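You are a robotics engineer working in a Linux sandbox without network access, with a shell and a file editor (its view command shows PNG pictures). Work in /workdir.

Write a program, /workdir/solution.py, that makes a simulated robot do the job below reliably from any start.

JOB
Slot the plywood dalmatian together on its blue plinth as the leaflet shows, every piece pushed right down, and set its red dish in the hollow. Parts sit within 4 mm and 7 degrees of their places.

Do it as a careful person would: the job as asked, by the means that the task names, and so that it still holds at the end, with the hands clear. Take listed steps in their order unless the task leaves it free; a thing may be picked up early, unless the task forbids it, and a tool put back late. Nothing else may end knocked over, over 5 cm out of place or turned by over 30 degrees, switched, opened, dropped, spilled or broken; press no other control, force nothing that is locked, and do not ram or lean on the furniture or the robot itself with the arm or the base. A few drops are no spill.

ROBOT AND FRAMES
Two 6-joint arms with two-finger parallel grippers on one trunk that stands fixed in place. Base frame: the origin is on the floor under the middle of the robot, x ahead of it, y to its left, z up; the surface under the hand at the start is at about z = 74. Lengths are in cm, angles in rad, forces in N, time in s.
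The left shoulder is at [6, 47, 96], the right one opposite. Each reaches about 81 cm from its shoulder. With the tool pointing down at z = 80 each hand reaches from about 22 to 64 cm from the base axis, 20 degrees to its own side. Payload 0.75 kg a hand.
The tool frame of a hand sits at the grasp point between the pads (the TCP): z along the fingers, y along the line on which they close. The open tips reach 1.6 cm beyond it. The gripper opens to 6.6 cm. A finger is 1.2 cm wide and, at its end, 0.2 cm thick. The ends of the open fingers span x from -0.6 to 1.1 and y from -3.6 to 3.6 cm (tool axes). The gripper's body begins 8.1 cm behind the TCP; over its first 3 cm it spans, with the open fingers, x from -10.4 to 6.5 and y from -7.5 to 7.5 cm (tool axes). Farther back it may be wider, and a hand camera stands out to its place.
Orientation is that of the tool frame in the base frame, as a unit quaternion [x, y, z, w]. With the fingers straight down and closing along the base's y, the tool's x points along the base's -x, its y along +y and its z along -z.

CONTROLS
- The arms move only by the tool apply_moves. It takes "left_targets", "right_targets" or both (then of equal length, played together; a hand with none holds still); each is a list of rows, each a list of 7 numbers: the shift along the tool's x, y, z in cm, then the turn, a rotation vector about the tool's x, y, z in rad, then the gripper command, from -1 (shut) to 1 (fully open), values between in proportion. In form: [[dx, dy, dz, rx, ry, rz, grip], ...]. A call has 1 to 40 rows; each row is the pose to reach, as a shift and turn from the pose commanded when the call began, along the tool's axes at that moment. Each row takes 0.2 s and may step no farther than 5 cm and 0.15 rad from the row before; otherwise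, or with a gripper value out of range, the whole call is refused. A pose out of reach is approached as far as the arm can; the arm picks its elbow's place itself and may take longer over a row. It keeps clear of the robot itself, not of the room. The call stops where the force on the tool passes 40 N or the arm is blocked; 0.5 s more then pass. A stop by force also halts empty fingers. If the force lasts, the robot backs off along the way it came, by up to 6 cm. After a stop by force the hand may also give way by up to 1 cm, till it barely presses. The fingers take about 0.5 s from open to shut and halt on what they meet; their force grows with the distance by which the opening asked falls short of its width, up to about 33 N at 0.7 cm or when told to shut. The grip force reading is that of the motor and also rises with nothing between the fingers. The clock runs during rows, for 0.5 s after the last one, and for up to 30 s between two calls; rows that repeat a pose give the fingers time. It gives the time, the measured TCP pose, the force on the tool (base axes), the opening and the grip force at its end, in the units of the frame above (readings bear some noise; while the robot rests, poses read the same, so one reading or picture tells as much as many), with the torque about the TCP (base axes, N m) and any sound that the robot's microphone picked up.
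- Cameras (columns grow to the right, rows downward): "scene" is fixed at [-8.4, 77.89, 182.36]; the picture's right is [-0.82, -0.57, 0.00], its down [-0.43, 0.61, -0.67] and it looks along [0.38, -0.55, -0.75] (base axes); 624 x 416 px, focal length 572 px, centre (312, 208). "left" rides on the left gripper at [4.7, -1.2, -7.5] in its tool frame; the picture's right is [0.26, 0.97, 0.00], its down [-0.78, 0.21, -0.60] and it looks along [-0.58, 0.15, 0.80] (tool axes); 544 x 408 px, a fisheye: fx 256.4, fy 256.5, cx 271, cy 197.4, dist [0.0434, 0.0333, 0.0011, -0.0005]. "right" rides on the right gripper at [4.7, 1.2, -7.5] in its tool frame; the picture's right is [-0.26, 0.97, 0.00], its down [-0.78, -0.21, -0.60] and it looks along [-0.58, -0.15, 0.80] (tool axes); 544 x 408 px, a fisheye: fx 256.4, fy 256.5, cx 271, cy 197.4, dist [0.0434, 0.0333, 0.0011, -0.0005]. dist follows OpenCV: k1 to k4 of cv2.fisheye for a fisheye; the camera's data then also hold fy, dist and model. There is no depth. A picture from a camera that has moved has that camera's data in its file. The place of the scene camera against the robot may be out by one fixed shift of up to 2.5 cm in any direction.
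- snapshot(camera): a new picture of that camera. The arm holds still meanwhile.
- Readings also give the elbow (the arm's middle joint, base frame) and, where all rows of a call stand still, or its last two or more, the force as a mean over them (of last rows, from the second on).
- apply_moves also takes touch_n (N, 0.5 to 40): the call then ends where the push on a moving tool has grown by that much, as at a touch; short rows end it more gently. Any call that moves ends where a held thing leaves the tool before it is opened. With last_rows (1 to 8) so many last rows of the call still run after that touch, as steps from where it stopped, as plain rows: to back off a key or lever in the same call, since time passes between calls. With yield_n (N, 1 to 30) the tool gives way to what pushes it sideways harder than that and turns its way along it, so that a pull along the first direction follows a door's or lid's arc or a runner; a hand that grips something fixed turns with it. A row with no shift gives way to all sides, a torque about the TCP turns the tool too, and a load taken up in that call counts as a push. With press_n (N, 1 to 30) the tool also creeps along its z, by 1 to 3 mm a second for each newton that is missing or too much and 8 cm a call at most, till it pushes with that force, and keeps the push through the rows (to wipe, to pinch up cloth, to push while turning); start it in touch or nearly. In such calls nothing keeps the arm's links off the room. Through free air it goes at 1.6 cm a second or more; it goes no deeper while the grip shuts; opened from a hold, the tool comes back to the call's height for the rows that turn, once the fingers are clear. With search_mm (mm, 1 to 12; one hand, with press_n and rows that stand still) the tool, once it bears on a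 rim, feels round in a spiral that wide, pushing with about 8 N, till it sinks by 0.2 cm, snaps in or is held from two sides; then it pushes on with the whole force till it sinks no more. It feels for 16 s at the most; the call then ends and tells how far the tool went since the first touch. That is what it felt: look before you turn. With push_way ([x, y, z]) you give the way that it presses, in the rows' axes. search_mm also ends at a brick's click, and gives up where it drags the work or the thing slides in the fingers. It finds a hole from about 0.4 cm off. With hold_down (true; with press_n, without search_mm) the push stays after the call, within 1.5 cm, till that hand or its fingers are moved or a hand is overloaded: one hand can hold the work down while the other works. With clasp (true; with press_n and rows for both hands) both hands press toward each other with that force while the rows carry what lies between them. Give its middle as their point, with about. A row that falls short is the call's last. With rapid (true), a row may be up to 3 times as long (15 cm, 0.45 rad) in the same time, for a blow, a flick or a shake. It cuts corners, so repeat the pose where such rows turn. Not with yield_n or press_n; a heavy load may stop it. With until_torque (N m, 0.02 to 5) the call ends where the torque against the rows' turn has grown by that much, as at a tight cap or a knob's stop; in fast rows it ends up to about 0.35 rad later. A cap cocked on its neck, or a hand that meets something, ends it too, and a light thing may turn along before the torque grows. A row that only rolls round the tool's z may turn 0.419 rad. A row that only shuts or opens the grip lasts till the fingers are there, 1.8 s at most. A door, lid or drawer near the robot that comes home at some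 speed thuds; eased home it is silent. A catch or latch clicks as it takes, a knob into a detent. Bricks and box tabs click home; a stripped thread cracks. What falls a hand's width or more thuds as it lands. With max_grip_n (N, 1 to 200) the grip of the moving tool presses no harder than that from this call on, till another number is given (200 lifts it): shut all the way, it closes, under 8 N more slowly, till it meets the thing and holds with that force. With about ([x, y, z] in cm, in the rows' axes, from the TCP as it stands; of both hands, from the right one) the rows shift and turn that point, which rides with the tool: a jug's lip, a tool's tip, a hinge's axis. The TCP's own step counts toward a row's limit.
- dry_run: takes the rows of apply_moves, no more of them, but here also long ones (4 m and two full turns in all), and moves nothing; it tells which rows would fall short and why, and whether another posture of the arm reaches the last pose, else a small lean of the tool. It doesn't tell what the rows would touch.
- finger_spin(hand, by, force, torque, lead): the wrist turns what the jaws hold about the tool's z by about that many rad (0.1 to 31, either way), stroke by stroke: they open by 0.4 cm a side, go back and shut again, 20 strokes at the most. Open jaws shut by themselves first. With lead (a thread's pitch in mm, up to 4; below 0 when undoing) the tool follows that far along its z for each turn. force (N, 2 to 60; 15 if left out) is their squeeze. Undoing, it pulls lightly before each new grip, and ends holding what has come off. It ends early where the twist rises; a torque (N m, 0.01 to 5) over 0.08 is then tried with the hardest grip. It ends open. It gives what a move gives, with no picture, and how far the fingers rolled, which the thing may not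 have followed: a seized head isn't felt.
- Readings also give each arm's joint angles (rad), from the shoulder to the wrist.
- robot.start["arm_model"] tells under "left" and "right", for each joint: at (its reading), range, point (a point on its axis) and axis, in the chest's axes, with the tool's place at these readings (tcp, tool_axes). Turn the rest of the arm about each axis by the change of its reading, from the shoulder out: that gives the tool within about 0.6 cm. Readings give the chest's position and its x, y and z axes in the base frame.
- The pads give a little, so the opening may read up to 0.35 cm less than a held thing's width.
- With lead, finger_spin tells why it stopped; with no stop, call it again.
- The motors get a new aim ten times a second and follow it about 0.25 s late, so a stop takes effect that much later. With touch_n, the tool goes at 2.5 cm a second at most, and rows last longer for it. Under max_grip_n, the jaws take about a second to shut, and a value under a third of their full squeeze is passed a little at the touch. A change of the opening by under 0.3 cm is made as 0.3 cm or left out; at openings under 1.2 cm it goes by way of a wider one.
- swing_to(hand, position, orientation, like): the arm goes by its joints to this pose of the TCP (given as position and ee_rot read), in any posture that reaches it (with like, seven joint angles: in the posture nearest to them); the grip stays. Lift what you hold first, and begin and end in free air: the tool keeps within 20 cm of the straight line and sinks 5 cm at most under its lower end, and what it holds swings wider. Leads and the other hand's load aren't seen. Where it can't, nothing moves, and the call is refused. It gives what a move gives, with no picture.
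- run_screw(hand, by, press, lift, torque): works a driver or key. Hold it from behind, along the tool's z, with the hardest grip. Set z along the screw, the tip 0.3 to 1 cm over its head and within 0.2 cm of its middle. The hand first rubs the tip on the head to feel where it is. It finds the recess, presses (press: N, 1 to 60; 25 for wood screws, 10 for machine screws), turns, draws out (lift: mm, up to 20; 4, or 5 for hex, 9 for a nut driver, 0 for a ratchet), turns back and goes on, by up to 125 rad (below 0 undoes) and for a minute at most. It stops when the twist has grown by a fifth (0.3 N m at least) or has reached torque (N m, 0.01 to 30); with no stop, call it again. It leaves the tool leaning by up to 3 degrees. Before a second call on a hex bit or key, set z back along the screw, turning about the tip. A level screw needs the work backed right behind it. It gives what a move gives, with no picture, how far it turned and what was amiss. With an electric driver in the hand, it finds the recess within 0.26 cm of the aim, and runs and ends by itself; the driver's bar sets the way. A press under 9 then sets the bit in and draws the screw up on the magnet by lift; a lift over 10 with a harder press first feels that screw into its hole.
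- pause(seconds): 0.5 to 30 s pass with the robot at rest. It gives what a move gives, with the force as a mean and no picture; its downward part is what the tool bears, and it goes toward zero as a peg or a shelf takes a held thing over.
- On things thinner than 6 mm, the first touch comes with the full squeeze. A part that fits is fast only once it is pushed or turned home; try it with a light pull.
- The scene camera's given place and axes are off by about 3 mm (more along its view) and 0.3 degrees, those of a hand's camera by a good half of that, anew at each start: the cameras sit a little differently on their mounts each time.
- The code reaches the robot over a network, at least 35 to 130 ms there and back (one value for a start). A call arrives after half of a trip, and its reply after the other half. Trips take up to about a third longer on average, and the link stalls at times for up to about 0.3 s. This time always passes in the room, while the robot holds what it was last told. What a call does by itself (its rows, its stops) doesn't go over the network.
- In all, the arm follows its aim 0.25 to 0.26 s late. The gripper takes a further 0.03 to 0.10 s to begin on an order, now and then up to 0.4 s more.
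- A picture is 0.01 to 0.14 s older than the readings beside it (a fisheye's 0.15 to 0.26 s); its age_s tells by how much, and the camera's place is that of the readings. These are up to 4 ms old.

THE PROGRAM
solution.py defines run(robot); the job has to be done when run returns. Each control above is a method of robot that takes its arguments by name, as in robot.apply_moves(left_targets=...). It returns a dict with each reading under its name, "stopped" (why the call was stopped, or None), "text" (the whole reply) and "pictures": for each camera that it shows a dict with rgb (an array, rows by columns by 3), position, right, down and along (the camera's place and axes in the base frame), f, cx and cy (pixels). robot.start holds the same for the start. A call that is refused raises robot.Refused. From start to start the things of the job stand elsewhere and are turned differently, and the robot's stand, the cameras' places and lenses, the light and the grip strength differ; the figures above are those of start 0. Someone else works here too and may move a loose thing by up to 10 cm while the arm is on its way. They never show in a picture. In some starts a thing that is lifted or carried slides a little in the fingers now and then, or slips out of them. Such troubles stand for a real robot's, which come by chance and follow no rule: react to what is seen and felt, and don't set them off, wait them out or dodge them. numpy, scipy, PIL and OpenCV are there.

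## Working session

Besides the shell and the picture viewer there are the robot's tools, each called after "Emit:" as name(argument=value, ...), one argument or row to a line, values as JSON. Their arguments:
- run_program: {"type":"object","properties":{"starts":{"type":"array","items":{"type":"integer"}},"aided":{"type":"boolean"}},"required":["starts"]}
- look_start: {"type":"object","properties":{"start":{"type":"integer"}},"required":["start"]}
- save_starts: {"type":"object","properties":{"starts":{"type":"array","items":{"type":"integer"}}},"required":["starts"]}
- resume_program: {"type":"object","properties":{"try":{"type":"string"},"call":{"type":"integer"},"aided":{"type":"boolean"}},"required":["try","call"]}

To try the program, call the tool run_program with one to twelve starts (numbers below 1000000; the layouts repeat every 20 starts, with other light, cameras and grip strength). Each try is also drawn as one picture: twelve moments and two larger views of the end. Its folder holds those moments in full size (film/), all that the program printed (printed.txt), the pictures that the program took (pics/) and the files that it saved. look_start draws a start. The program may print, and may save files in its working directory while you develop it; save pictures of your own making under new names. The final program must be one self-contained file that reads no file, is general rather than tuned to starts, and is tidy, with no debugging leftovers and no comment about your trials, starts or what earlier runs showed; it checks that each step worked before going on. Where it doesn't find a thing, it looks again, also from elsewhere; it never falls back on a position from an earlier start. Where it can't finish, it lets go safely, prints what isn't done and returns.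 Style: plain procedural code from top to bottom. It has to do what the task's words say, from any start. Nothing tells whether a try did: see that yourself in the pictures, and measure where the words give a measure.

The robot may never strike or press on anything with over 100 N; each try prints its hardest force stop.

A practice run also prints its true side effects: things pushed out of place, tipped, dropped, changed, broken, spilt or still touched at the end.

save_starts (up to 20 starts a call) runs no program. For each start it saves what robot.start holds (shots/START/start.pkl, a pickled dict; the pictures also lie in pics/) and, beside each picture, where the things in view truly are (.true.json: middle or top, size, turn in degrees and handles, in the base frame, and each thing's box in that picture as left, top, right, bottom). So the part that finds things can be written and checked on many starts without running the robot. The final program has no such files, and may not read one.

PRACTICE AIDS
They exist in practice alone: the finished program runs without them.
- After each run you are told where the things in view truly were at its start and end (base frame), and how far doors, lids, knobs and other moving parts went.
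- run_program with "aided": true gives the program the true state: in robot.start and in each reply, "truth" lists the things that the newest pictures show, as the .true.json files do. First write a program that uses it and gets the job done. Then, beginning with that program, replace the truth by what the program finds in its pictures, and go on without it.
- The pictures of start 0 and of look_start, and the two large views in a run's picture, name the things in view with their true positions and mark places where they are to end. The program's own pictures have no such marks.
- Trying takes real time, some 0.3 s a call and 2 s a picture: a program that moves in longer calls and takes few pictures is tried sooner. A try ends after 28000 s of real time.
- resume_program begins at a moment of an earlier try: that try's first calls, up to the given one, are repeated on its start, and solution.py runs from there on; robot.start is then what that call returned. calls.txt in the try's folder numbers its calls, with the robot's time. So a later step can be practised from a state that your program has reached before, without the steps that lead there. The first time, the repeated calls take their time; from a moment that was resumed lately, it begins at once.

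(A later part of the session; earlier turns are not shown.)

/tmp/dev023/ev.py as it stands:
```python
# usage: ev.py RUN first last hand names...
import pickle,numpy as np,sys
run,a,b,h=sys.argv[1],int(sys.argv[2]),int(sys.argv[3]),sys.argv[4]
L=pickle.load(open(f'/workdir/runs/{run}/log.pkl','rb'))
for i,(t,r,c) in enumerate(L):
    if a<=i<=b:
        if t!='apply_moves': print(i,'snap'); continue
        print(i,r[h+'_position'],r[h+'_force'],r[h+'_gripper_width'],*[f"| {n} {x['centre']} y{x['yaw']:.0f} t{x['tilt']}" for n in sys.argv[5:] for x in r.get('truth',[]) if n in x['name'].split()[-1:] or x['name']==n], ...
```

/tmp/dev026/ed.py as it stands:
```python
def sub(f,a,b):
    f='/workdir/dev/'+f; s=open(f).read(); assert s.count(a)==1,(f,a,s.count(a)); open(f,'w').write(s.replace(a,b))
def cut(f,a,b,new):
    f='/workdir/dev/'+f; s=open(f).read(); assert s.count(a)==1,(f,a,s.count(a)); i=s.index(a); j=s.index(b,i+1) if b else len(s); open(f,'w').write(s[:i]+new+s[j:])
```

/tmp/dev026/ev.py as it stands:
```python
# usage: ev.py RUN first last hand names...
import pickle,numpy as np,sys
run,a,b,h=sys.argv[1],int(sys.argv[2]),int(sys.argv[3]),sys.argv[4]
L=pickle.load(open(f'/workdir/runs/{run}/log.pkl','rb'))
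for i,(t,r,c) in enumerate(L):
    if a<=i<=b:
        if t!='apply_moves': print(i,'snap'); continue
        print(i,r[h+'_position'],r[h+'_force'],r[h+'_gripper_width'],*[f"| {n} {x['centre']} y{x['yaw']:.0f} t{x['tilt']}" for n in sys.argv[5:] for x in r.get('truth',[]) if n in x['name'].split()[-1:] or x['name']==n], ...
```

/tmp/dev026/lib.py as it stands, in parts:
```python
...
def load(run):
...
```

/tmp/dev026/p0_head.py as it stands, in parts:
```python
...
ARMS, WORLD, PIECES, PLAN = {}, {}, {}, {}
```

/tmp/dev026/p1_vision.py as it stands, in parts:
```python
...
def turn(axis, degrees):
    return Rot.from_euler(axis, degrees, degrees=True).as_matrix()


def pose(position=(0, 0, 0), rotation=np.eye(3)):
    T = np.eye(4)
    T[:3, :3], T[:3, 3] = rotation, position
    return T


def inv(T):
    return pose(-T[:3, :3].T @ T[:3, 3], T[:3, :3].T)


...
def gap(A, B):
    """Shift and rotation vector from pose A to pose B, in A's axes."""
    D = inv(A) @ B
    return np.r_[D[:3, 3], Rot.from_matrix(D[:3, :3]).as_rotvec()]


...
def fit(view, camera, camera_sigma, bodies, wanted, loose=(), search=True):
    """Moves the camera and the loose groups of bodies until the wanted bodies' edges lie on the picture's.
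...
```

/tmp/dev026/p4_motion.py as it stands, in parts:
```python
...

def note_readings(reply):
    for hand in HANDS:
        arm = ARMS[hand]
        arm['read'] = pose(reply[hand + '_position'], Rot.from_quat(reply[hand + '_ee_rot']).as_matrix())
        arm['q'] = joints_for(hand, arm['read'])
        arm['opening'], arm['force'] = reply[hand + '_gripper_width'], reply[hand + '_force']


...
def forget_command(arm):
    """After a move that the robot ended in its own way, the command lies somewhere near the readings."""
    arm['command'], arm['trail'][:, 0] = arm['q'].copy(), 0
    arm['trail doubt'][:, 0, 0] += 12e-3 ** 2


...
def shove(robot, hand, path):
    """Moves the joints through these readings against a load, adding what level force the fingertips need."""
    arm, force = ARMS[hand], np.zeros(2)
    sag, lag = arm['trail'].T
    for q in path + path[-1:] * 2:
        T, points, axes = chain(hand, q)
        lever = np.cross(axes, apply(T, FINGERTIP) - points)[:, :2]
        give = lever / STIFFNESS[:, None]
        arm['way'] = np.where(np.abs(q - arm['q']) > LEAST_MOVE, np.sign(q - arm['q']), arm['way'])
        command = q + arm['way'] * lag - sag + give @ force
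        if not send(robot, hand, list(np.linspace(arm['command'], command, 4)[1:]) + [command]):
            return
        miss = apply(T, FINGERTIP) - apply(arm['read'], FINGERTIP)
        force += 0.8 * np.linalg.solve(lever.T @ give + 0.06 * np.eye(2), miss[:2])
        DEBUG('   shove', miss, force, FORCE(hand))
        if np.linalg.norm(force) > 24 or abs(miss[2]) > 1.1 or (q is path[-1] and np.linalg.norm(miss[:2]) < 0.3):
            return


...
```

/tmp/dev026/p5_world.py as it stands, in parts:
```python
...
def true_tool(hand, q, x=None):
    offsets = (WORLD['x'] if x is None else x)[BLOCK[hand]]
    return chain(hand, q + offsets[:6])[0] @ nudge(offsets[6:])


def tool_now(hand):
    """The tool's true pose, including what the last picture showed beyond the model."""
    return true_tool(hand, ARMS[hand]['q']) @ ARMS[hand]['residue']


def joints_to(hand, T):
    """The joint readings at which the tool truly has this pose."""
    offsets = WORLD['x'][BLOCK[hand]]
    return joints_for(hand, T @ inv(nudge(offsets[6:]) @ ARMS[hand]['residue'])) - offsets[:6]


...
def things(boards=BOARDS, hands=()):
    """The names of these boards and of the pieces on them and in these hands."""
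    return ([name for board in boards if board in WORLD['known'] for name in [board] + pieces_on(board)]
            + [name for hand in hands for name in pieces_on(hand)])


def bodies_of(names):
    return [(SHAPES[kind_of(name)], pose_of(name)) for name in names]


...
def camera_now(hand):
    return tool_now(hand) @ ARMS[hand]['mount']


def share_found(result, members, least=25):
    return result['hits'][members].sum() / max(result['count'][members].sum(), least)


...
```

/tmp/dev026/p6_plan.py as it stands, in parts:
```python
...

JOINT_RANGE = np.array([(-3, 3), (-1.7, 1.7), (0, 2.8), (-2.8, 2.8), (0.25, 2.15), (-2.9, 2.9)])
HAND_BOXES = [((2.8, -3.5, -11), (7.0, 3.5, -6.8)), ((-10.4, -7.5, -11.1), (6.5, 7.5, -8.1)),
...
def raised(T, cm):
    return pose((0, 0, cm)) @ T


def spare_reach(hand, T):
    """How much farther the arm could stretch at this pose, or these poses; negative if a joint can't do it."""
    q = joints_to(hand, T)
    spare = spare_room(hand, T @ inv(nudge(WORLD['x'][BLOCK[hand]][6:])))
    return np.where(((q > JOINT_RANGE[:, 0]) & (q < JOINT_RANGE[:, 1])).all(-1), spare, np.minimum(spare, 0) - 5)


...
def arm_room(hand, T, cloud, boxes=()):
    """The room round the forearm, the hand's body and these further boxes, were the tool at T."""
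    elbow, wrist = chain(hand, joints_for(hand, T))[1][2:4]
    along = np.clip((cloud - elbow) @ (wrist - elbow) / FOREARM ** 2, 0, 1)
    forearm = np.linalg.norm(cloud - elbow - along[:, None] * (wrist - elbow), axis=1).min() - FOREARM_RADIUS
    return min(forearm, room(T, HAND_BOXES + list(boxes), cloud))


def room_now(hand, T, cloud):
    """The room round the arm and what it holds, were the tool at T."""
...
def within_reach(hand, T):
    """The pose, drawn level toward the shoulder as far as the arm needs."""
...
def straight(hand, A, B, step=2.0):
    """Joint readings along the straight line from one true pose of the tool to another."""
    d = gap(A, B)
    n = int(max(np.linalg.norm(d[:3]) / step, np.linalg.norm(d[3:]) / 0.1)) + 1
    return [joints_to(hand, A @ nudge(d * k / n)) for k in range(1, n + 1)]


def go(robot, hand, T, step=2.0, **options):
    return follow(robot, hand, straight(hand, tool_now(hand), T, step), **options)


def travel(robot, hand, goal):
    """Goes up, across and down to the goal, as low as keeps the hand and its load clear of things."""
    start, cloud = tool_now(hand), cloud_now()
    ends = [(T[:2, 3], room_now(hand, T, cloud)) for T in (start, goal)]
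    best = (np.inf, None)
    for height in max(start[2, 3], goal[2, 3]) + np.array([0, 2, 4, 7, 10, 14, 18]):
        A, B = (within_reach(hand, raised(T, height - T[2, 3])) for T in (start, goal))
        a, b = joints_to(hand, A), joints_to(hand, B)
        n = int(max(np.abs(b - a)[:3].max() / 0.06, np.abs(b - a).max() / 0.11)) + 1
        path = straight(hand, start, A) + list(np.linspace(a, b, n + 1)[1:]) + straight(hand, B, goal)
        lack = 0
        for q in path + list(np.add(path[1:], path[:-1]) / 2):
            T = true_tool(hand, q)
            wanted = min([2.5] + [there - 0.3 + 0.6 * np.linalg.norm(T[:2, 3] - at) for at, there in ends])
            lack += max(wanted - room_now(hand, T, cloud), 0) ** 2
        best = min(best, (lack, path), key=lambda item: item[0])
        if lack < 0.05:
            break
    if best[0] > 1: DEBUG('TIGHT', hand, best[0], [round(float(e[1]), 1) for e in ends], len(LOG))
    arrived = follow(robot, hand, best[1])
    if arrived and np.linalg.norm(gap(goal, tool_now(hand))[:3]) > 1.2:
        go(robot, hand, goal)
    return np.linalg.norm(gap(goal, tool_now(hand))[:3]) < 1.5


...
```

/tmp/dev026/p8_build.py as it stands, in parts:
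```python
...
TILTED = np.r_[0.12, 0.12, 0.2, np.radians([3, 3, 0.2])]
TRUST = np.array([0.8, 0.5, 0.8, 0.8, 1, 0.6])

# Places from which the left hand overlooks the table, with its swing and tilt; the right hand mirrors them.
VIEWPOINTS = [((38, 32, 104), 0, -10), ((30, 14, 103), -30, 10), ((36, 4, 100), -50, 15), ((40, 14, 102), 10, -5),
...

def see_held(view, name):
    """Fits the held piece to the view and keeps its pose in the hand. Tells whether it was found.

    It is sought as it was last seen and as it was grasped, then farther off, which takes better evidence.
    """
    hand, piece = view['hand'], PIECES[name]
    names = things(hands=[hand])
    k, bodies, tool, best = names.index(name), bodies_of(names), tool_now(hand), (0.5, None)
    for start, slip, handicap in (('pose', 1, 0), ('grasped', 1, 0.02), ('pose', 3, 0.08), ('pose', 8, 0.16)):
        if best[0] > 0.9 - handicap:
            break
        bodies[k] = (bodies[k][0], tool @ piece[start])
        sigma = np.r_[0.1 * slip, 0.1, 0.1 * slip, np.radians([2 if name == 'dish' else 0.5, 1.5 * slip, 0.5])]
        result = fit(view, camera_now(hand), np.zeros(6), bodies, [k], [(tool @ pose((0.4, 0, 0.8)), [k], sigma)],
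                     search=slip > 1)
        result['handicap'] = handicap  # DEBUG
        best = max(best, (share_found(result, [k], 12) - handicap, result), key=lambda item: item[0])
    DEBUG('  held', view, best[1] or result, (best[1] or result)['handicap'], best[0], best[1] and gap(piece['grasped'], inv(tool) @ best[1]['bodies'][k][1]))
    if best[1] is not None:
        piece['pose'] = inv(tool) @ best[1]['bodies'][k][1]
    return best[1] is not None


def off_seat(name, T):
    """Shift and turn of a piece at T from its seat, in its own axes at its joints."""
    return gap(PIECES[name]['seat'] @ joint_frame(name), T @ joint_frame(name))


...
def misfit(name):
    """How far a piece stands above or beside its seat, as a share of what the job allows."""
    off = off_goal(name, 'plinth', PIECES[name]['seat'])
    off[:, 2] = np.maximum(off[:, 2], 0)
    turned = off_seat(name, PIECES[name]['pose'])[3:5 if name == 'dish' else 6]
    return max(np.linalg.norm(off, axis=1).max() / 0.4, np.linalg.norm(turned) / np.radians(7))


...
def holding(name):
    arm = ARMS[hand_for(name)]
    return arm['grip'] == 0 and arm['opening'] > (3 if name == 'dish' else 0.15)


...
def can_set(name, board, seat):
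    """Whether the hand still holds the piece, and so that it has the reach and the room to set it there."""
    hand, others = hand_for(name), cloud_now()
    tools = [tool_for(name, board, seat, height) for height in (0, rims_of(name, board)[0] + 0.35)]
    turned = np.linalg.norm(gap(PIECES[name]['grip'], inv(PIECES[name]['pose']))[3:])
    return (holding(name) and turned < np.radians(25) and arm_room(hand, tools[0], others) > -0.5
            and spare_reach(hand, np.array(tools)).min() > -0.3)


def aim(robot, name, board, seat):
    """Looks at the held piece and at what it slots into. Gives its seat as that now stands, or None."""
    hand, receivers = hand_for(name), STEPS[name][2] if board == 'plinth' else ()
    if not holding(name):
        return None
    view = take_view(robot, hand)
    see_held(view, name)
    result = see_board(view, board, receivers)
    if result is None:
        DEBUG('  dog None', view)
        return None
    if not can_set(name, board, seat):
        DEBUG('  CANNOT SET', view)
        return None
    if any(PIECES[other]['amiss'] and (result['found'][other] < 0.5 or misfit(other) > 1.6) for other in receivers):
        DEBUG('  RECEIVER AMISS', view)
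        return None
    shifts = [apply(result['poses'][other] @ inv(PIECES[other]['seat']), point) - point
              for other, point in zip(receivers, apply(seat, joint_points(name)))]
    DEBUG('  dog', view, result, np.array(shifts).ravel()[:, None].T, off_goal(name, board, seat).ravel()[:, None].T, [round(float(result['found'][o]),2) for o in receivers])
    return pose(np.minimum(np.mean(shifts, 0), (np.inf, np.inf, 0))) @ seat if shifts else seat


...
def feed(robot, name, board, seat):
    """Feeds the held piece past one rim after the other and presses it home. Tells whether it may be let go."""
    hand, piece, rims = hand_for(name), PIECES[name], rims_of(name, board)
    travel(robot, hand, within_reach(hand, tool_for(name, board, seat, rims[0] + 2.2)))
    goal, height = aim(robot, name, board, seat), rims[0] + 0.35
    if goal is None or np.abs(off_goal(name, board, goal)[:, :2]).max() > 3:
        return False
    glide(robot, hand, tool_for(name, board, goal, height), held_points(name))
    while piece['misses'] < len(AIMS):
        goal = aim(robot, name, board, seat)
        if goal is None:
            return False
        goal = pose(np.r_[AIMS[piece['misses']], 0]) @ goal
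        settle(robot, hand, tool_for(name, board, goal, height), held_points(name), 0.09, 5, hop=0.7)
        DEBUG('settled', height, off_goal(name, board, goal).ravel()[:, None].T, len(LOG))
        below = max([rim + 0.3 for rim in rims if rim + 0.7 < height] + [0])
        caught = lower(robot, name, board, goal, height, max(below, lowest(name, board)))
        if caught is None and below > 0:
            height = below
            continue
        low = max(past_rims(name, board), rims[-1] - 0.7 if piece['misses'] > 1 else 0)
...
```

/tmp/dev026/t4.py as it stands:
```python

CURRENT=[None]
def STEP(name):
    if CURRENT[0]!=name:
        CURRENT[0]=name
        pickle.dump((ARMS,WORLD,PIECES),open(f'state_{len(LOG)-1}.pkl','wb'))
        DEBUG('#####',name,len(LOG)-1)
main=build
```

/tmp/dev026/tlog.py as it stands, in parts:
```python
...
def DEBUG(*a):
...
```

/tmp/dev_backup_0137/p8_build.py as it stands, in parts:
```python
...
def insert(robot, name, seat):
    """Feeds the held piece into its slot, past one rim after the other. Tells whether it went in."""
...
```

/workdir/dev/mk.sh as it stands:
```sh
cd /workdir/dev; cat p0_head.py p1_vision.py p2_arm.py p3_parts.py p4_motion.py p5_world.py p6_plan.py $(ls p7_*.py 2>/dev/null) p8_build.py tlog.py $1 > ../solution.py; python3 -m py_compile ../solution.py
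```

View /tmp/x.png

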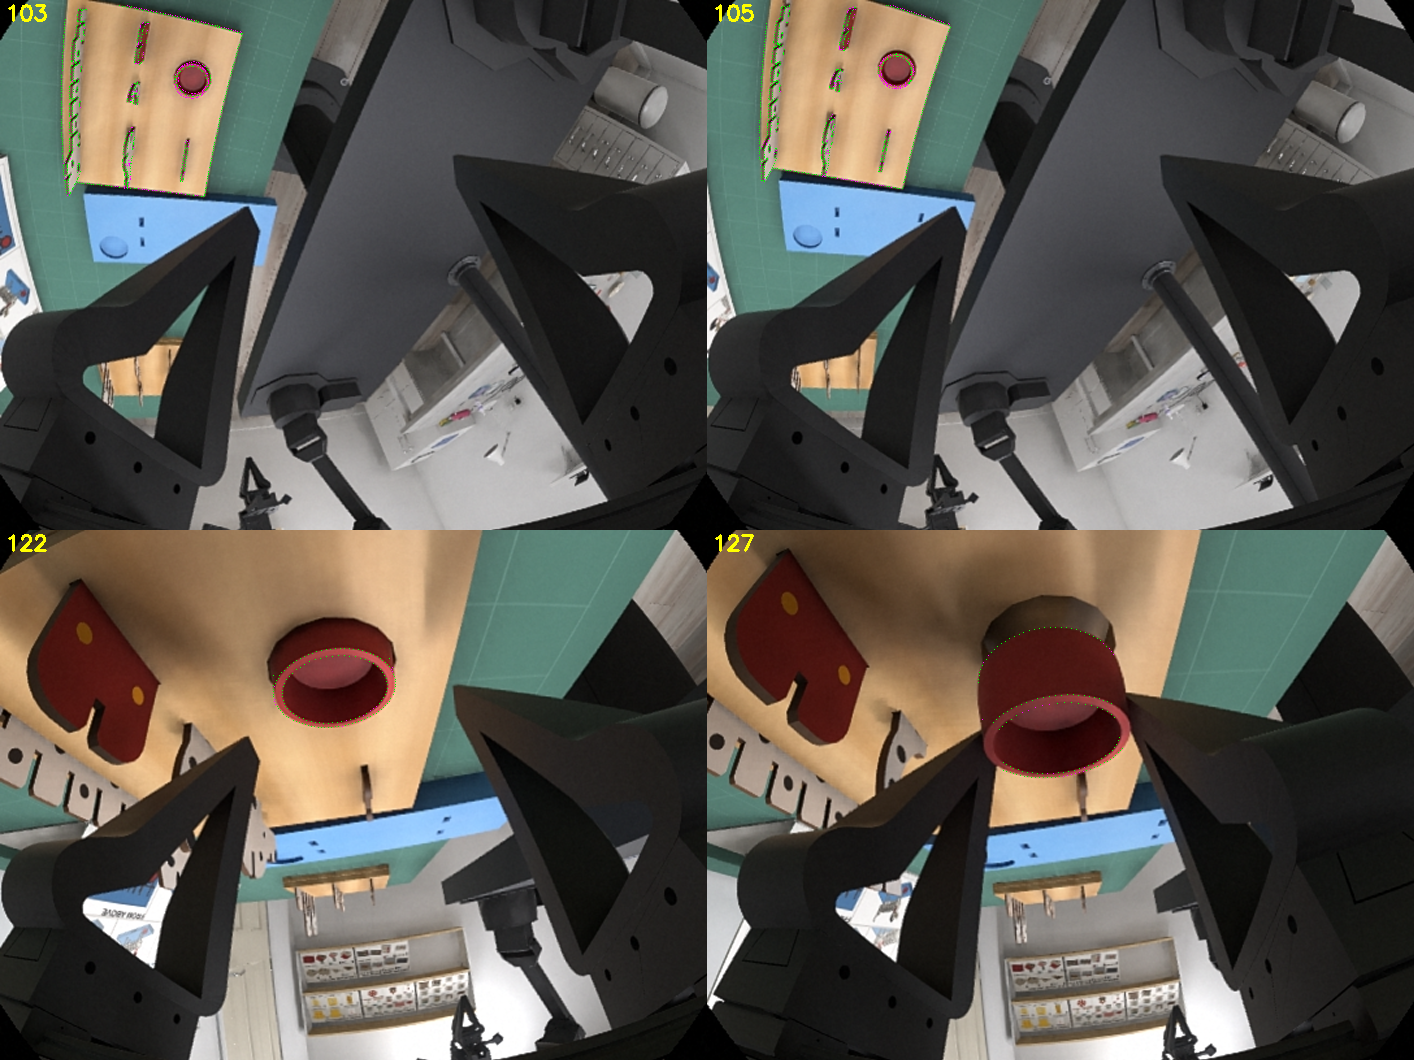

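```bash
cd /workdir; grep -n -B8 -A4 "NOTE 97" runs/026_start14/debug.txt | cut -c1-200; grep -n -B8 -A4 "NOTE 138" runs/026_start17/debug.txt | cut -c1-200; python3 dev/ev.py 026_start17 130 141 left plinth | cut -c1-200; python3 dev/ev.py 026_start14 93 100 right plinth dish| cut -c1-200; cat dev/p7_push.py
```

```text
49-settled 0.95 [[ 0.14 -0.03  1.01  0.14 -0.01  0.99  0.12 -0.01  0.98  0.12 -0.03  1.  ]] 87
50-down 0.47 [[ 0.03 -0.04  0.64  0.03 -0.03  0.63  0.02 -0.03  0.62  0.02 -0.04  0.63]] [0.3, -0.2, 2.8]
51-down 0.00 [[-0.06  0.06  0.5  -0.06  0.06  0.49 -0.07  0.06  0.48 -0.07  0.06  0.48]] [-1.6, -2.6, 9.2]
52-FELT 0.50 [-0.15 -0.03 -0.14]
53-press [[-0.11 -0.02 -0.23 -0.11 -0.04 -0.23 -0.09 -0.04 -0.26 -0.09 -0.02 -0.26]] [-1.4, 1.7, 11.5]
54-  held #91 [99/115] 0 0.86 [0.11 0.05 0.23 5.08 0.55 0.43]
55-  dog #91 [103/116] [] [[-0.18  0.11 -0.1  -0.18  0.09 -0.11 -0.17  0.09 -0.11 -0.16  0.11 -0.1 ]] []
56-relaxed [[-0.16  0.08 -0.11 -0.16  0.08 -0.12 -0.16  0.08 -0.11 -0.16  0.08 -0.11]] [-0.3, 7.5, 12.0]
57:NOTE 97 None ["right hand out of reach, approached as far as the arm can: row 1 (row 1: the arm can't take that pose from this posture; short by 0.0 cm and 0.052 rad)"]
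58-placed #99 [262/282] 0.90 [-0.11  0.1   0.02 -1.72  0.4   0.  ]
59-##### front legs 99
60-===== front legs (25, 13.5, array([-0.59,  9.49,  0.  ])) 225.00 100
61-   refit front legs 0.65 1 0.64 [-0.   -0.   -0.    0.01 -0.01  0.03]
83-   shove [ 0.7   0.38 -0.13] [-3.68  1.17] [2.0, 0.4, 5.1]
84-PUSH 126 left ((-10, -6.5, -90), np.float64(12.0)) [20] [ 45.62  11.98 134.09] [  4.39  10.85 -44.1 ] [  4.04  12.54 -41.84] [0.76]
85-FIND plinth [33.8   6.16 92.25]
86-FOUND #131 [33.7   6.19 92.53]
87-   shove [-0.02 -0.15 -0.03] [-0.04 -0.46] [-3.3, 3.0, 2.1]
88-   shove [ 0.59  0.18 -0.01] [ 1.67 -0.01] [-7.7, 3.6, 2.6]
89-   shove [ 1.61  0.44 -0.01] [6.3  0.97] [-17.8, 4.3, 9.6]
90-   shove [ 2.63  0.66 -0.  ] [13.8   2.31] [-32.4, 4.8, 14.3]
91:NOTE 138 stopped in row 4 (left hand): the force on the tool passed its limit at 40 N (the readings are from after the stop); the commanded pose is now the measured one ['stopped in row 4 (left han
92-PUSH 141 left ((13.3, 6.5, 90), np.float64(1.5)) [17] [33.7   6.19 92.53] [-0.08 -1.5  -6.4 ] [-0.04 -0.13 -0.48] [0.7]
93-   shove [-0.21 -0.6   0.19] [-0.07 -1.71] [-4.4, 6.2, 1.7]
94-   shove [-0.25 -0.88  0.21] [ 0.01 -4.23] [-5.6, 10.9, 1.8]
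95-   shove [-0.15 -0.51  0.1 ] [ 0.05 -5.66] [-4.5, 9.4, 1.8]
130 [30.2, 15.22, 102.58] [-2.9, 2.8, -1.7] 0.0 | plinth [33.5, 6.5, 75.4] y93 t0 
131 snap
132 [24.45, 19.55, 80.84] [0.4, -1.2, 1.5] 0.0 | plinth [33.5, 6.5, 75.4] y93 t0 
133 [24.45, 19.85, 77.04] [0.5, -1.6, 2.3] 0.0 | plinth [33.5, 6.5, 75.4] y93 t0 
134 [25.3, 20.0, 77.16] [-3.3, 3.0, 2.1] 0.0 | plinth [33.5, 6.5, 75.4] y93 t0 
135 [25.66, 19.97, 77.15] [-7.7, 3.6, 2.6] 0.0 | plinth [33.6, 6.4, 75.4] y93 t0 
136 [25.63, 20.0, 77.15] [-17.8, 4.3, 9.6] 0.0 | plinth [33.6, 6.4, 75.4] y93 t0 
137 [25.62, 20.01, 77.15] [-32.4, 4.8, 14.3] 0.0 | plinth [33.6, 6.4, 75.4] y93 t0 
138 [25.59, 19.76, 77.2] [-0.1, -0.3, -0.1] 0.0 | plinth [33.6, 6.5, 75.4] y93 t0 STOP
139 [24.66, 20.02, 80.24] [-0.3, 0.3, -3.5] 0.0 | plinth [33.6, 6.5, 75.4] y93 t0 
140 [24.63, 20.19, 89.13] [-0.1, 0.9, -3.1] 0.0 | plinth [33.6, 6.5, 75.4] y93 t0 
141 snap
93 [27.5, -9.71, 78.98] [-0.1, 7.7, 11.6] 4.14 | plinth [37.2, -3.0, 75.4] y18 t0 | dish [27.6, -9.6, 77.4] y65 t0 
94 [27.5, -9.71, 78.98] [-0.9, 6.7, 11.7] 4.14 | plinth [37.2, -3.0, 75.4] y18 t0 | dish [27.6, -9.6, 77.4] y65 t0 
95 [27.5, -9.72, 78.98] [-0.8, 7.4, 10.8] 4.14 | plinth [37.2, -3.0, 75.4] y18 t0 | dish [27.6, -9.6, 77.4] y65 t0 
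96 [27.5, -9.72, 78.98] [-0.3, 7.5, 12.0] 4.14 | plinth [37.2, -3.0, 75.4] y18 t0 | dish [27.6, -9.6, 77.4] y65 t0 
97 [27.44, -9.72, 78.99] [-0.1, -0.4, 0.6] 5.85 | plinth [37.2, -3.0, 75.4] y18 t0 | dish [27.6, -9.6, 77.4] y65 t0 
98 [27.65, -11.33, 80.63] [1.8, 3.4, -3.5] 5.85 | plinth [37.2, -3.0, 75.4] y18 t0 | dish [27.5, -9.6, 77.4] y62 t0 
99 snap
100 [26.61, -32.92, 103.86] [3.5, 2.2, 1.2] 6.59 | plinth [37.2, -3.0, 75.4] y18 t0 | dish [27.5, -9.6, 77.4] y62 t0 


# ---------------------------------------------------------------- sliding the plinth within reach of both arms

PLACE_LOW, PLACE_STEP, PLACE_COUNT = np.array([14, -20, 0]), np.array([1, 1, np.pi / 36]), (54, 52, 72)
SPACE_LOW, SPACE_COUNT = np.array([-15, -55, TABLE_Z]), (120, 125, 30)
HEADINGS = 24
OVERHANG = 4.5
PUSH_HEIGHT = 1.5
STAND_OFF = 1.0
NOWHERE = (150, 0, 0)
RACK_BLOCKS = np.concatenate([BLOCK[rack] for rack in RACKS])

# Where the shut fingertips may push on the plinth's sides: u, v and the outward bearing.
CONTACTS = ([(u, 6.5 * s, 90 * s) for u in (-13.3, -10, -7, -4.5, -2, 0, 2, 4.5, 7, 10, 13.3) for s in (1, -1)]
            + [(15 * s, v, 90 - 90 * s) for v in (-5.2, -2.6, 0, 2.6, 5.2) for s in (1, -1)])


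def stance_for(out, along, roll=0):
    """The shut tool against a side that faces +x, its wrist leaning outward and along the side by these slopes."""
    T = leaning((0, 0, 0), bearing_of((out, along)), np.degrees(np.arctan(np.hypot(out, along))))
    T = T @ pose(rotation=turn('z', roll)) @ pose(-FINGERTIP)
    hull = apply(T, np.r_[FINGER_HULLS[0], FINGER_HULLS[0] * (1, -1, 1)])
    points = np.linspace(hull[:, None], hull[None], 50).reshape(-1, 3)
    return pose((-points[points[:, 2] < 2.8 - PUSH_HEIGHT, 0].min(), 0, 0)) @ T


# In the awkward stances a finger's slanted flank bears on the plinth's top edge and presses the plinth down.
GOOD_STANCES = ([stance_for(*slopes) for slopes in [(0.45, 0), (0.45, 0.5), (0.45, -0.5), (0.25, 0), (0.75, 0),
                                                    (0.4, 0.25), (0.4, -0.25), (0.45, 0.75), (0.45, -0.75)]]
                + [stance_for(out, 0, roll) for out in (0.45, 0.3) for roll in (60, -60, 110, -110)])
STANCES = GOOD_STANCES + [stance_for(out, side * along) for out, along in [
    (-0.01, 0), (0.2, 0.35), (0.25, 0.8), (0, 0.5), (-0.2, 0), (-0.2, 0.4), (-0.4, 0), (-0.4, 0.4)]
    for side in (1, -1)[:1 + (along > 0)]]
PUSHERS = [(hand, stance) for stance in STANCES for hand in HANDS]


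# The stages of the work: the last piece on the plinth in each, and the cost of a push then.
STAGES = {'dish': 8.0, 'tail': 15.0, 'ears': 60.0}


def stage_before(name):
    order = list(STEPS)
    return 'dish' if name == 'dish' else 'tail' if order.index(name) <= order.index('head') else 'ears'


def contact_pose(contact, off=0.0):
    """The frame of a contact on the plinth's side, x outward."""
    u, v, bearing = contact
    return pose((u, v, PUSH_HEIGHT - 1.4), turn('z', bearing)) @ pose((off, 0, 0))


def slide_of(contact, length):
    """How the plinth moves (u, v, yaw) when it is pushed that far at this contact."""
    u, v, bearing = contact
    force = -turn('z', bearing)[:2, 0]
    angle = length * (0.089 if bearing % 180 else 0.07) * np.tanh((u * force[1] - v * force[0]) / 11)
    return np.r_[turn('z', np.degrees(angle / 2))[:2, :2] @ force * length * np.sinc(angle / 2 / np.pi), angle]


def shifted(places, slide):
    c, s = np.cos(places[..., 2]), np.sin(places[..., 2])
    return places + np.stack([c * slide[0] - s * slide[1], s * slide[0] + c * slide[1], 0 * c + slide[2]], -1)


def leeway(places):
    """How far the plinth at these places is from the racks, the leaflet, the robot and too much overhang."""
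    x, y, yaw = places.T
    (a, b), (p, q) = SHAPES['plinth']['high'][:2], SHAPES['rack']['high'][:2]
    span = a * np.abs(np.cos(yaw)) + b * np.abs(np.sin(yaw))
    least = np.min([WORLD['back'] - x - span, x - WORLD['front'] - np.maximum(span - OVERHANG, 4), x - span - 15.5], 0)
    for rack in RACKS:
        rx, ry, turned = WORLD['x'][BLOCK[rack]]
        c, s = np.abs(np.cos(yaw - turned)), np.abs(np.sin(yaw - turned))
        apart = [np.abs((x - rx) * np.cos(angle) + (y - ry) * np.sin(angle)) - width for angle, width in [
            (yaw, a + p * c + q * s), (yaw + np.pi / 2, b + p * s + q * c),
            (turned, p + a * c + b * s), (turned + np.pi / 2, q + a * s + b * c)]]
        least = np.minimum(least, np.max(apart, 0))
    return least


def pusher_map():
    """For each outward heading and place of the fingertips, a bit for each pusher that can stand there."""
    space = np.stack(np.indices(SPACE_COUNT), -1) + SPACE_LOW
    free = np.ones(SPACE_COUNT, bool)
    cells = np.round(cloud_of([(name, pose_of(name)) for name in things(RACKS)])[:-1] - SPACE_LOW).astype(int)
    free[tuple(np.clip(cells, 0, np.subtract(SPACE_COUNT, 1)).T)] = False
    clear = np.minimum(ndimage.distance_transform_edt(free), off_leaflet(space))
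    nx, ny = SPACE_COUNT[0] - 40, SPACE_COUNT[1] - 40
    tips = space[20:-20, 20:-20, 0] + (0, 0, PUSH_HEIGHT)
    hull = np.concatenate([np.mgrid[[slice(a, b, 1j * (int((b - a) / 3) + 2)) for a, b in zip(*box)]].reshape(3, -1).T
                           for box in HAND_BOXES[:2] + FINGER_BOXES])
    bits = np.zeros((HEADINGS, nx, ny), np.int64)
    for heading in range(HEADINGS):
        for k, stance in enumerate(STANCES):
            T = pose(rotation=turn('z', heading * 360 / HEADINGS)) @ stance
            cells = np.unique(np.round(apply(T, hull) + (20, 20, PUSH_HEIGHT)).astype(int), axis=0)
            roomy = np.min([clear[i:i + nx, j:j + ny, max(z, 0)] for i, j, z in cells], 0) > 1.2
            tools = np.tile(T, (roomy.sum(), 1, 1))
            tools[:, :3, 3] += tips[roomy]
            for hand in HANDS:
                bits[heading][roomy] |= (spare_reach(hand, tools) > 1.2) * (1 << 2 * k + HANDS.index(hand))
    return bits


def pushers_at(places, contact, off):
    bits = PLAN['bits']
    x, y, yaw = shifted(places, np.r_[contact_pose(contact, off)[:2, 3], np.radians(contact[2])]).T
    i, j = (np.clip(np.round(value - low - 20).astype(int), 0, n - 1)
            for value, low, n in zip((x, y), SPACE_LOW, bits.shape[1:]))
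    return bits[np.round(yaw / (2 * np.pi) * HEADINGS).astype(int) % HEADINGS, i, j]


def clear_of_dog(stage):
    """For each contact, a bit for each pusher that comes down to it without touching the dog."""
    built = list(STEPS)[1:list(STEPS).index(stage) + 1]
    dog = shadowed(cloud_of([(name, seated(name)) for name in built])[::2])
    return {contact: sum(3 << 2 * k for k, stance in enumerate(STANCES)
                         if distance(contact_pose(contact) @ stance, HAND_BOXES + FINGER_BOXES, dog) > 1.2)
            for contact in CONTACTS}


CLEAR_OF_DOG = {stage: clear_of_dog(stage) for stage in STAGES}


def strokes_from(places, stage, stride, least_leeway):
    """Every push from these places: the stroke, which places allow it, where it leads, its cost and its pushers."""
    at_first = leeway(places)
    for contact in CONTACTS:
        pushers = CLEAR_OF_DOG[stage][contact] & pushers_at(places, contact, STAND_OFF)
        k = np.nonzero(pushers)[0]
        pushers, before, cost = pushers[k], at_first[k], np.full(len(k), STAGES[stage])
        for length in np.arange(stride, 12.1, stride):
            after = shifted(places[k], slide_of(contact, length))
            pushers, spare = pushers & pushers_at(after, contact, 0), leeway(after)
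            awkward = pushers % 4 ** len(GOOD_STANCES) == 0
            cost = cost + stride * (0.4 + 0.7 * awkward + 1.7 * np.maximum(0.8 + 0.1 * length - spare, 0) ** 2)
            good = (pushers > 0) & (spare > np.minimum(before - 0.1, least_leeway))
            k, pushers, before, cost = k[good], pushers[good], spare[good], cost[good]
            yield (contact, length), k, after[good], cost, pushers


def blend(places):
    """The matrix that interpolates the plan's values to these places. The last value stands for blocked places."""
    at, numbers = (places - PLACE_LOW) / PLACE_STEP, PLAN['numbers']
    low = np.floor(at).astype(int)
    cells = np.array([numbers[np.ravel_multi_index((low + corner).T, PLACE_COUNT, mode=('clip', 'clip', 'wrap'))]
                      for corner in CORNERS]).T
    weights = np.array([np.abs(1 - corner - (at - low)).prod(1) for corner in CORNERS], np.float32).T * (cells >= 0)
    weights += 1e-5
    weights /= weights.sum(1, keepdims=True)
    return sparse.csr_matrix((weights.ravel(), cells.ravel() % (numbers.max() + 2), 8 * np.arange(len(places) + 1)),
                             (len(places), numbers.max() + 2))


def hardship(name, places):
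    plinths, ways = flat_pose('plinth', places), PLAN['ways'][name]
    return 7 * np.min([strain(name, way, plinths, spare_room) for way in ways] + [np.full(len(places), 3e3)], 0)


def plan_pushes(names):
    """For each of these steps and each place of the plinth, the least cost of all pushes and steps from there on."""
    places = np.indices(PLACE_COUNT).reshape(3, -1).T * PLACE_STEP + PLACE_LOW
    free = leeway(places) > 0
    places, numbers = np.r_[places[free], [NOWHERE]], np.where(free, np.cumsum(free) - 1, -1).astype(np.int32)
    PLAN.update(bits=pusher_map(), numbers=numbers, racks=WORLD['x'][RACK_BLOCKS], ways={}, before={}, after={},
                barred=[])
    value, stage = 3 * np.maximum(1 - leeway(places), 0) ** 2, None
    for name in reversed(names):
        if stage_before(name) != stage:
            stage = stage_before(name)
            edges = [(k, blend(after), cost) for _, k, after, cost, _ in strokes_from(places, stage, 1.5, 0) if len(k)]
        PLAN['ways'][name], PLAN['after'][name] = ways_to_place(name)[::17 if name == 'dish' else 1], value
        value = value + hardship(name, places)
        for _ in range(12):
            previous = value.copy()
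            for k, leads, cost in edges:
                value[k] = np.minimum(value[k], cost + leads @ value)
            if (previous - value).max() < 2:
                break
        PLAN['before'][name] = value
    for axis in (1, 2):
        PLAN['bits'] |= np.roll(PLAN['bits'], 1, axis) | np.roll(PLAN['bits'], -1, axis)


def stroke_path(place, stroke, stance):
    """The tool's poses for a push: above its start, at its start, along it, drawn back, and above its end."""
    contact, length = stroke
    steps = round(length + 10 * abs(slide_of(*stroke)[2]))
    plinths = [flat_pose('plinth', shifted(place, slide_of(contact, s))) for s in np.linspace(0, length, steps + 1)]
    first, last = (plinths[k] @ contact_pose(contact, STAND_OFF) @ stance for k in (0, -1))
    return [raised(first, 3.5), first] + [T @ contact_pose(contact) @ stance for T in plinths] + [last, raised(last, 3)]


def next_push(name, last_hand):
    """The hand, stroke and stance of the best push before this step, or None if the plinth is best left alone."""
    places, value = WORLD['x'][None, BLOCK['plinth']], PLAN['before'][name]
    stay = hardship(name, places) + blend(places) @ PLAN['after'][name]
    options = []
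    for stroke, k, after, cost, pushers in strokes_from(places, stage_before(name), 0.75, -0.5):
        if len(k):
            cost = cost + blend(after) @ value
            options += [(cost[0] + 2 * (hand != last_hand) + 0.1 * number, hand, stroke, stance)
                        for number, (hand, stance) in enumerate(PUSHERS) if pushers[0] >> number & 1 and cost < stay]
    racks = cloud_of([(other, pose_of(other)) for other in things(RACKS)])
    dog = cloud_of([(other, pose_of(other)) for other in pieces_on('plinth')])
    for cost, hand, stroke, stance in sorted(options, key=lambda option: option[0]):
        path = stroke_path(places[0], stroke, stance)
        if ((hand, stroke[0]) not in PLAN['barred'] and spare_reach(hand, np.array(path)).min() > 0.5
                and all(arm_room(hand, T, racks, FINGER_BOXES) > 0.4 for T in path)
                and all(arm_room(hand, T, dog) > 0.7 for T in path[:3])):
            here = blend(places).indices
            value[here] = np.maximum(value[here], cost + 5)
            return hand, stroke, stance
    return None
```

```bash
cd /workdir; python3 - <<'EOF'
import pickle,numpy as np,re,glob
np.set_printoptions(precision=3,suppress=True,linewidth=200)
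L=pickle.load(open('runs/026_start14/log.pkl','rb')); h='right'
for i in range(86,100):
    r=L[i][1]
    if h+'_position' in r and not L[i][0].startswith('snap'): print(i,r[h+'_joint angles'],L[i+1][2][h],r[h+'_position'],r[h+'_force'],r[h+'_wrist_torque'],r['stopped'])
print(L[89][1]['text'][-600:])
F=[]
for f in glob.glob('runs/02[36]_*/debug.txt'):
    for l in open(f):
        if l.startswith('   shove'):
            v=re.findall(r'\[(.*?)\]',l); F.append(np.r_[np.linalg.norm(np.array(v[0].split(),float)[:2]),np.array(v[2].split(','),float)])
F=np.array(F); n=np.linalg.norm(F[:,1:],axis=1)
print(len(F),np.percentile(n,[50,90,97,99,99.7,100]),np.percentile(F[:,3],[50,90,97,99,99.7,100]),np.percentile(F[:,0],[50,90,97,99,99.7,100]))
EOF
```

```text
86 [0.916, 0.499, 0.0, 1.805, 0.384, 0.827, -1.775] [ 0.92   0.511  1.809  0.391  0.83  -1.778] [27.68, -9.63, 80.23] [0.5, 0.1, 1.5] [-0.06, -0.04, 0.0] None
87 [0.918, 0.508, 0.0, 1.806, 0.389, 0.82, -1.78] [ 0.921  0.521  1.809  0.396  0.821 -1.784] [27.59, -9.67, 79.86] [0.3, -0.2, 2.8] [-0.11, 0.01, 0.02] None
88 [0.918, 0.511, 0.0, 1.806, 0.394, 0.819, -1.785] [ 0.921  0.532  1.809  0.401  0.808 -1.79 ] [27.48, -9.61, 79.72] [-1.6, -2.6, 9.2] [-0.13, -0.01, -0.1] None
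89 [0.916, 0.515, 0.0, 1.831, 0.421, 0.777, -1.822] [ 0.915  0.514  1.832  0.421  0.777 -1.822] [27.42, -9.75, 79.09] [3.5, 11.5, 3.9] [-0.05, 0.13, 0.11] None
90 [0.915, 0.525, 0.0, 1.815, 0.412, 0.799, -1.813] [ 0.922  0.544  1.803  0.399  0.8   -1.794] [27.48, -9.71, 78.99] [-1.4, 1.7, 11.5] [0.08, -0.03, -0.05] None
92 [0.915, 0.527, 0.0, 1.812, 0.41, 0.803, -1.808] [ 0.905  0.544  1.805  0.399  0.809 -1.794] [27.5, -9.71, 78.98] [-0.4, 6.8, 12.3] [-0.06, 0.04, 0.1] None
93 [0.915, 0.527, 0.0, 1.812, 0.41, 0.803, -1.808] [ 0.906  0.544  1.804  0.399  0.81  -1.794] [27.5, -9.71, 78.98] [-0.1, 7.7, 11.6] [-0.06, 0.01, 0.13] None
94 [0.915, 0.527, 0.0, 1.812, 0.41, 0.803, -1.808] [ 0.906  0.544  1.804  0.399  0.81  -1.794] [27.5, -9.71, 78.98] [-0.9, 6.7, 11.7] [-0.04, 0.05, 0.08] None
95 [0.915, 0.527, 0.0, 1.812, 0.41, 0.801, -1.808] [ 0.906  0.544  1.804  0.399  0.81  -1.794] [27.5, -9.72, 78.98] [-0.8, 7.4, 10.8] [-0.04, 0.04, 0.07] None
96 [0.915, 0.527, 0.0, 1.812, 0.41, 0.801, -1.808] [ 0.906  0.544  1.804  0.399  0.81  -1.794] [27.5, -9.72, 78.98] [-0.3, 7.5, 12.0] [-0.07, 0.04, 0.13] None
97 [0.915, 0.527, 0.0, 1.812, 0.412, 0.805, -1.808] [ 0.915  0.527  1.812  0.412  0.804 -1.809] [27.44, -9.72, 78.99] [-0.1, -0.4, 0.6] [0.01, -0.04, -0.04] None
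98 [0.887, 0.464, 0.0, 1.855, 0.398, 0.831, -1.824] [ 0.915  0.452  1.796  0.383  0.879 -1.766] [27.65, -11.33, 80.63] [1.8, 3.4, -3.5] [0.05, 0.0, 0.03] None
2.58, 124.39]
right_position: [27.42, -9.75, 79.09]
right_ee_rot: [0.928, -0.341, -0.129, -0.073]
right_force: [3.5, 11.5, 3.9]
right_mean force: [-1.01, -2.67, 7.88]
right_wrist_torque: [-0.05, 0.13, 0.11]
right_gripper_width: 4.11
right_grasp_force: 18.0
right_joint angles: [0.916, 0.515, 0.0, 1.831, 0.421, 0.777, -1.822]
right_elbow: [18.19, -31.17, 119.21]
right joints allow a turn about the tool's z of: [4.887, -1.222]
the right tool went since the first touch: [-0.06, -0.12, -0.64]
chest position: [-0.02, 0.03, 96.03]
chest axes: [[1.0, 0.0, 0.0], [0.0, 1.0, -0.0002], [0.0, 0.0002, 1.0]]
1223 [ 9.439 14.339 17.861 21.304 23.039 35.739] [ 2.     8.    11.434 15.078 16.8   20.4  ] [0.238 0.893 1.204 1.453 1.777 2.712]
```

```bash
cd /workdir; python3 - <<'EOF'
import pickle,numpy as np,re,glob
np.set_printoptions(precision=2,suppress=True,linewidth=200)
for d in sorted(glob.glob('runs/02[3-6]_*')):
    try: L=pickle.load(open(d+'/log.pkl','rb'))
    except Exception: continue
    for i,(k,r,c) in enumerate(L):
        if 'since the first touch' in r.get('text','') or 'feel' in r.get('text',''):
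            odd=[l for l in r['text'].split('\n') if not re.match(r'(left|right)_|chest|clock|.*joints allow',l)]
            print(d[5:],i,r['right_force'],r['clock']-L[i-1][1].get('clock',np.nan),str(odd)[:230])
EOF
```

```text
023_start10 86 [-3.1, -0.1, 6.8] 16.700000000000017 ['the right tool went since the first touch: [0.07, -0.04, -0.57]']
023_start3 84 [0.9, 3.8, 5.1] 16.80000000000001 ['the right tool went since the first touch: [0.0, -0.25, -0.24]']
023_start5 111 [0.1, -0.7, 2.1] 13.599999999999966 ['the right tool went since the first touch: [-0.43, -0.8, -0.79]', 'stopped in row 2 (right hand): it sank and bears again, or is held from two sides; the commanded pose is now the measured one']
023_start9 98 [-2.4, -2.0, -0.1] 5.200000000000017 ['the right tool went since the first touch: [-0.07, -0.14, -0.57]', 'stops so far: 1, the hardest at 40 N', 'stopped in row 2 (right hand): it sank and bears again, or is held from two sides; the commanded pose is now the measure
025_start10 123 [0.8, -1.2, 8.4] 16.80000000000001 ['the right tool went since the first touch: [0.03, 0.12, -0.67]']
026_start11 142 [-3.0, -3.9, 1.2] nan ['the right tool went since the first touch: [-0.03, -0.05, -0.73]', 'stopped in row 2 (right hand): it sank and bears again, or is held from two sides; the commanded pose is now the measured one']
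026_start14 89 [3.5, 11.5, 3.9] 16.799999999999983 ['the right tool went since the first touch: [-0.06, -0.12, -0.64]']
026_start15 143 [0.2, 1.2, 0.5] 5.699999999999989 ['the right tool went since the first touch: [0.03, -0.01, -0.58]', 'stopped in row 2 (right hand): it sank and bears again, or is held from two sides; the commanded pose is now the measured one']
026_start17 189 [-0.7, -0.5, 1.3] 7.599999999999966 ['the right tool went since the first touch: [0.0, -0.04, -0.68]', 'stops so far: 1, the hardest at 40 N', 'stopped in row 2 (right hand): it sank and bears again, or is held from two sides; the commanded pose is now the measured 
026_start19 225 [1.5, 1.4, 1.5] 12.600000000000023 ['the right tool went since the first touch: [-0.03, -0.27, -0.53]', 'stopped in row 2 (right hand): it sank and bears again, or is held from two sides; the commanded pose is now the measured one']
```

```bash
cd /workdir; python3 - <<'EOF'
import sys; sys.path.insert(0,'/workdir/dev')
from ed import *
sub('p6_plan.py','(0.25, 2.15)','(0.25, 2.1)')
cut('p6_plan.py',"    for height in max(start[2, 3], goal[2, 3]) + np.array(","    if best[0] > 1: DEBUG",'''    for rise in (0, 2, 4, 7, 10, 14, 18):
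        A, B = (within_reach(hand, raised(T, max(start[2, 3], goal[2, 3]) + rise - T[2, 3])) for T in (start, goal))
        a, b = joints_to(hand, A), joints_to(hand, B)
        n = int(max(np.abs(b - a)[:3].max() / 0.06, np.abs(b - a).max() / 0.11)) + 1
        path = straight(hand, start, A) + list(np.linspace(a, b, n + 1)[1:]) + straight(hand, B, goal)
        path, lack = list(np.minimum(path, JOINT_RANGE[:, 1])), 0
        for q in path + list(np.add(path[1:], path[:-1]) / 2):
            T = true_tool(hand, q)
            wanted = min([2.5] + [there - 0.3 + 0.6 * np.linalg.norm(T[:2, 3] - at) for at, there in ends])
            lack += max(wanted - room_now(hand, T, cloud), 0) ** 2
        best = min(best, (lack + rise / 50, path), key=lambda item: item[0])
        if lack < 0.05:
            break
''')
sub('p4_motion.py',"""        if np.linalg.norm(force) > 24 or abs(miss[2]) > 1.1 or (q is path[-1] and np.linalg.norm(miss[:2]) < 0.3):
""","""        stuck = max(np.linalg.norm(force), np.linalg.norm(arm['force'])) > 24 or abs(miss[2]) > 1.1
        if stuck or (q is path[-1] and np.linalg.norm(miss[:2]) < 0.3):
""")
sub('p8_build.py',"""    note_readings(reply)
    forget_command(arm)

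""","""    note_readings(reply)
    forget_command(arm)
    if not reply['stopped']:
        # The spiral leaves the command off to one side; a stop at a touch brings it back to the hand.
        go(robot, hand, raised(tool_now(hand), -1.5), 0.3, free=False, touch_n=2)

""")
cut('p8_build.py','def see_held(view, name):','def off_seat','''def see_held(view, name):
    """Fits the held piece to the view and keeps its pose in the hand. Tells whether it was found.

    It is sought as it was last seen and as it was grasped, then farther off, which takes better evidence,
    and if it hardly shows at all, swung round between the pads.
    """
    hand, piece = view['hand'], PIECES[name]
    names = things(hands=[hand])
    k, bodies, tool, best = names.index(name), bodies_of(names), tool_now(hand), (0, None)
    for start, swing, slip, handicap in (('pose', 0, 1, 0), ('grasped', 0, 1, 0.02), ('pose', 0, 3, 0.08),
                                         ('pose', 0, 8, 0.16), ('grasped', -40, 5, 0.16), ('grasped', 40, 5, 0.16)):
        if best[0] > (0.3 if swing else 0.9 - handicap):
            break
        bodies[k] = (bodies[k][0], tool @ PINCH @ pose(rotation=turn('y', swing)) @ inv(PINCH) @ piece[start])
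        sigma = np.r_[0.1 * slip, 0.1, 0.1 * slip, np.radians([2 if name == 'dish' else 0.5, 1.5 * slip, 0.5])]
        result = fit(view, camera_now(hand), np.zeros(6), bodies, [k], [(tool @ PINCH, [k], sigma)], search=slip > 1)
        result['handicap'] = handicap + swing  # DEBUG
        best = max(best, (share_found(result, [k], 12) - handicap, result), key=lambda item: item[0])
    DEBUG('  held', view, best[1] or result, (best[1] or result)['handicap'], best[0], best[0] > 0.5 and gap(piece['grasped'], inv(tool) @ best[1]['bodies'][k][1]))
    if best[0] > 0.5:
        piece['pose'] = inv(tool) @ best[1]['bodies'][k][1]
    return best[0] > 0.5


''')
sub('p8_build.py',"TRUST = np.array([0.8, 0.5, 0.8, 0.8, 1, 0.6])\n","TRUST = np.array([0.8, 0.5, 0.8, 0.8, 1, 0.6])\nPINCH = pose((0.4, 0, 0.8))\n")
sub('p8_build.py',"""    return (holding(name) and turned < np.radians(25) and arm_room(hand, tools[0], others) > -0.5
            and spare_reach(hand, np.array(tools)).min() > -0.3)""","""    return (holding(name) and turned < np.radians(25 if board == 'plinth' else 60)
            and arm_room(hand, tools[0], others) > -0.5 and spare_reach(hand, np.array(tools)).min() > -0.3)""")
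sub('p8_build.py',"""def aim(robot, name, board, seat):
    \"\"\"Looks at the held piece and at what it slots into. Gives its seat as that now stands, or None.\"\"\"""",
"""def aim(robot, name, board, seat, most_misfit=1.6):
    \"\"\"Looks at the held piece and at what it slots into. Gives its seat as that now stands, or None.\"\"\"""")
sub('p8_build.py',"""    if any(PIECES[other]['amiss'] and (result['found'][other] < 0.5 or misfit(other) > 1.6) for other in receivers):""",
"""    if any(PIECES[other]['amiss'] and (result['found'][other] < 0.5 or misfit(other) > most_misfit)
           for other in receivers):""")
sub('p8_build.py',"""        goal = aim(robot, name, board, seat)
        if goal is None:
            return False
        goal = pose(""","""        goal = aim(robot, name, board, seat, 0.95 if height < rims[0] else 1.6)
        if goal is None:
            return False
        goal = pose(""")
EOF
sh dev/mk.sh t4.py; cat dev/sum.sh; ls runs | tail -30
```

```text
for d in /workdir/runs/$1_*; do echo "--- $d"; grep -E "${2:-=====|MISS|None|NOTE|Error|PUSH|FIND|FOUND|LOST|PUT|FAILED|STRAI|DONE}" $d/debug.txt | sed 's/np.float64//g' | cut -c1-${W:-190} | head -${N:-70}; done
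023_start1
023_start10
023_start12
023_start2
023_start3
023_start4
023_start5
023_start6
023_start7
023_start8
023_start9
024_start10
024_start3
024_start4
024_start9
025_start10
025_start3
025_start9
026_start11
026_start12
026_start13
026_start14
026_start15
026_start16
026_start17
026_start18
026_start19
026_start20
026_start29
026_start5
```

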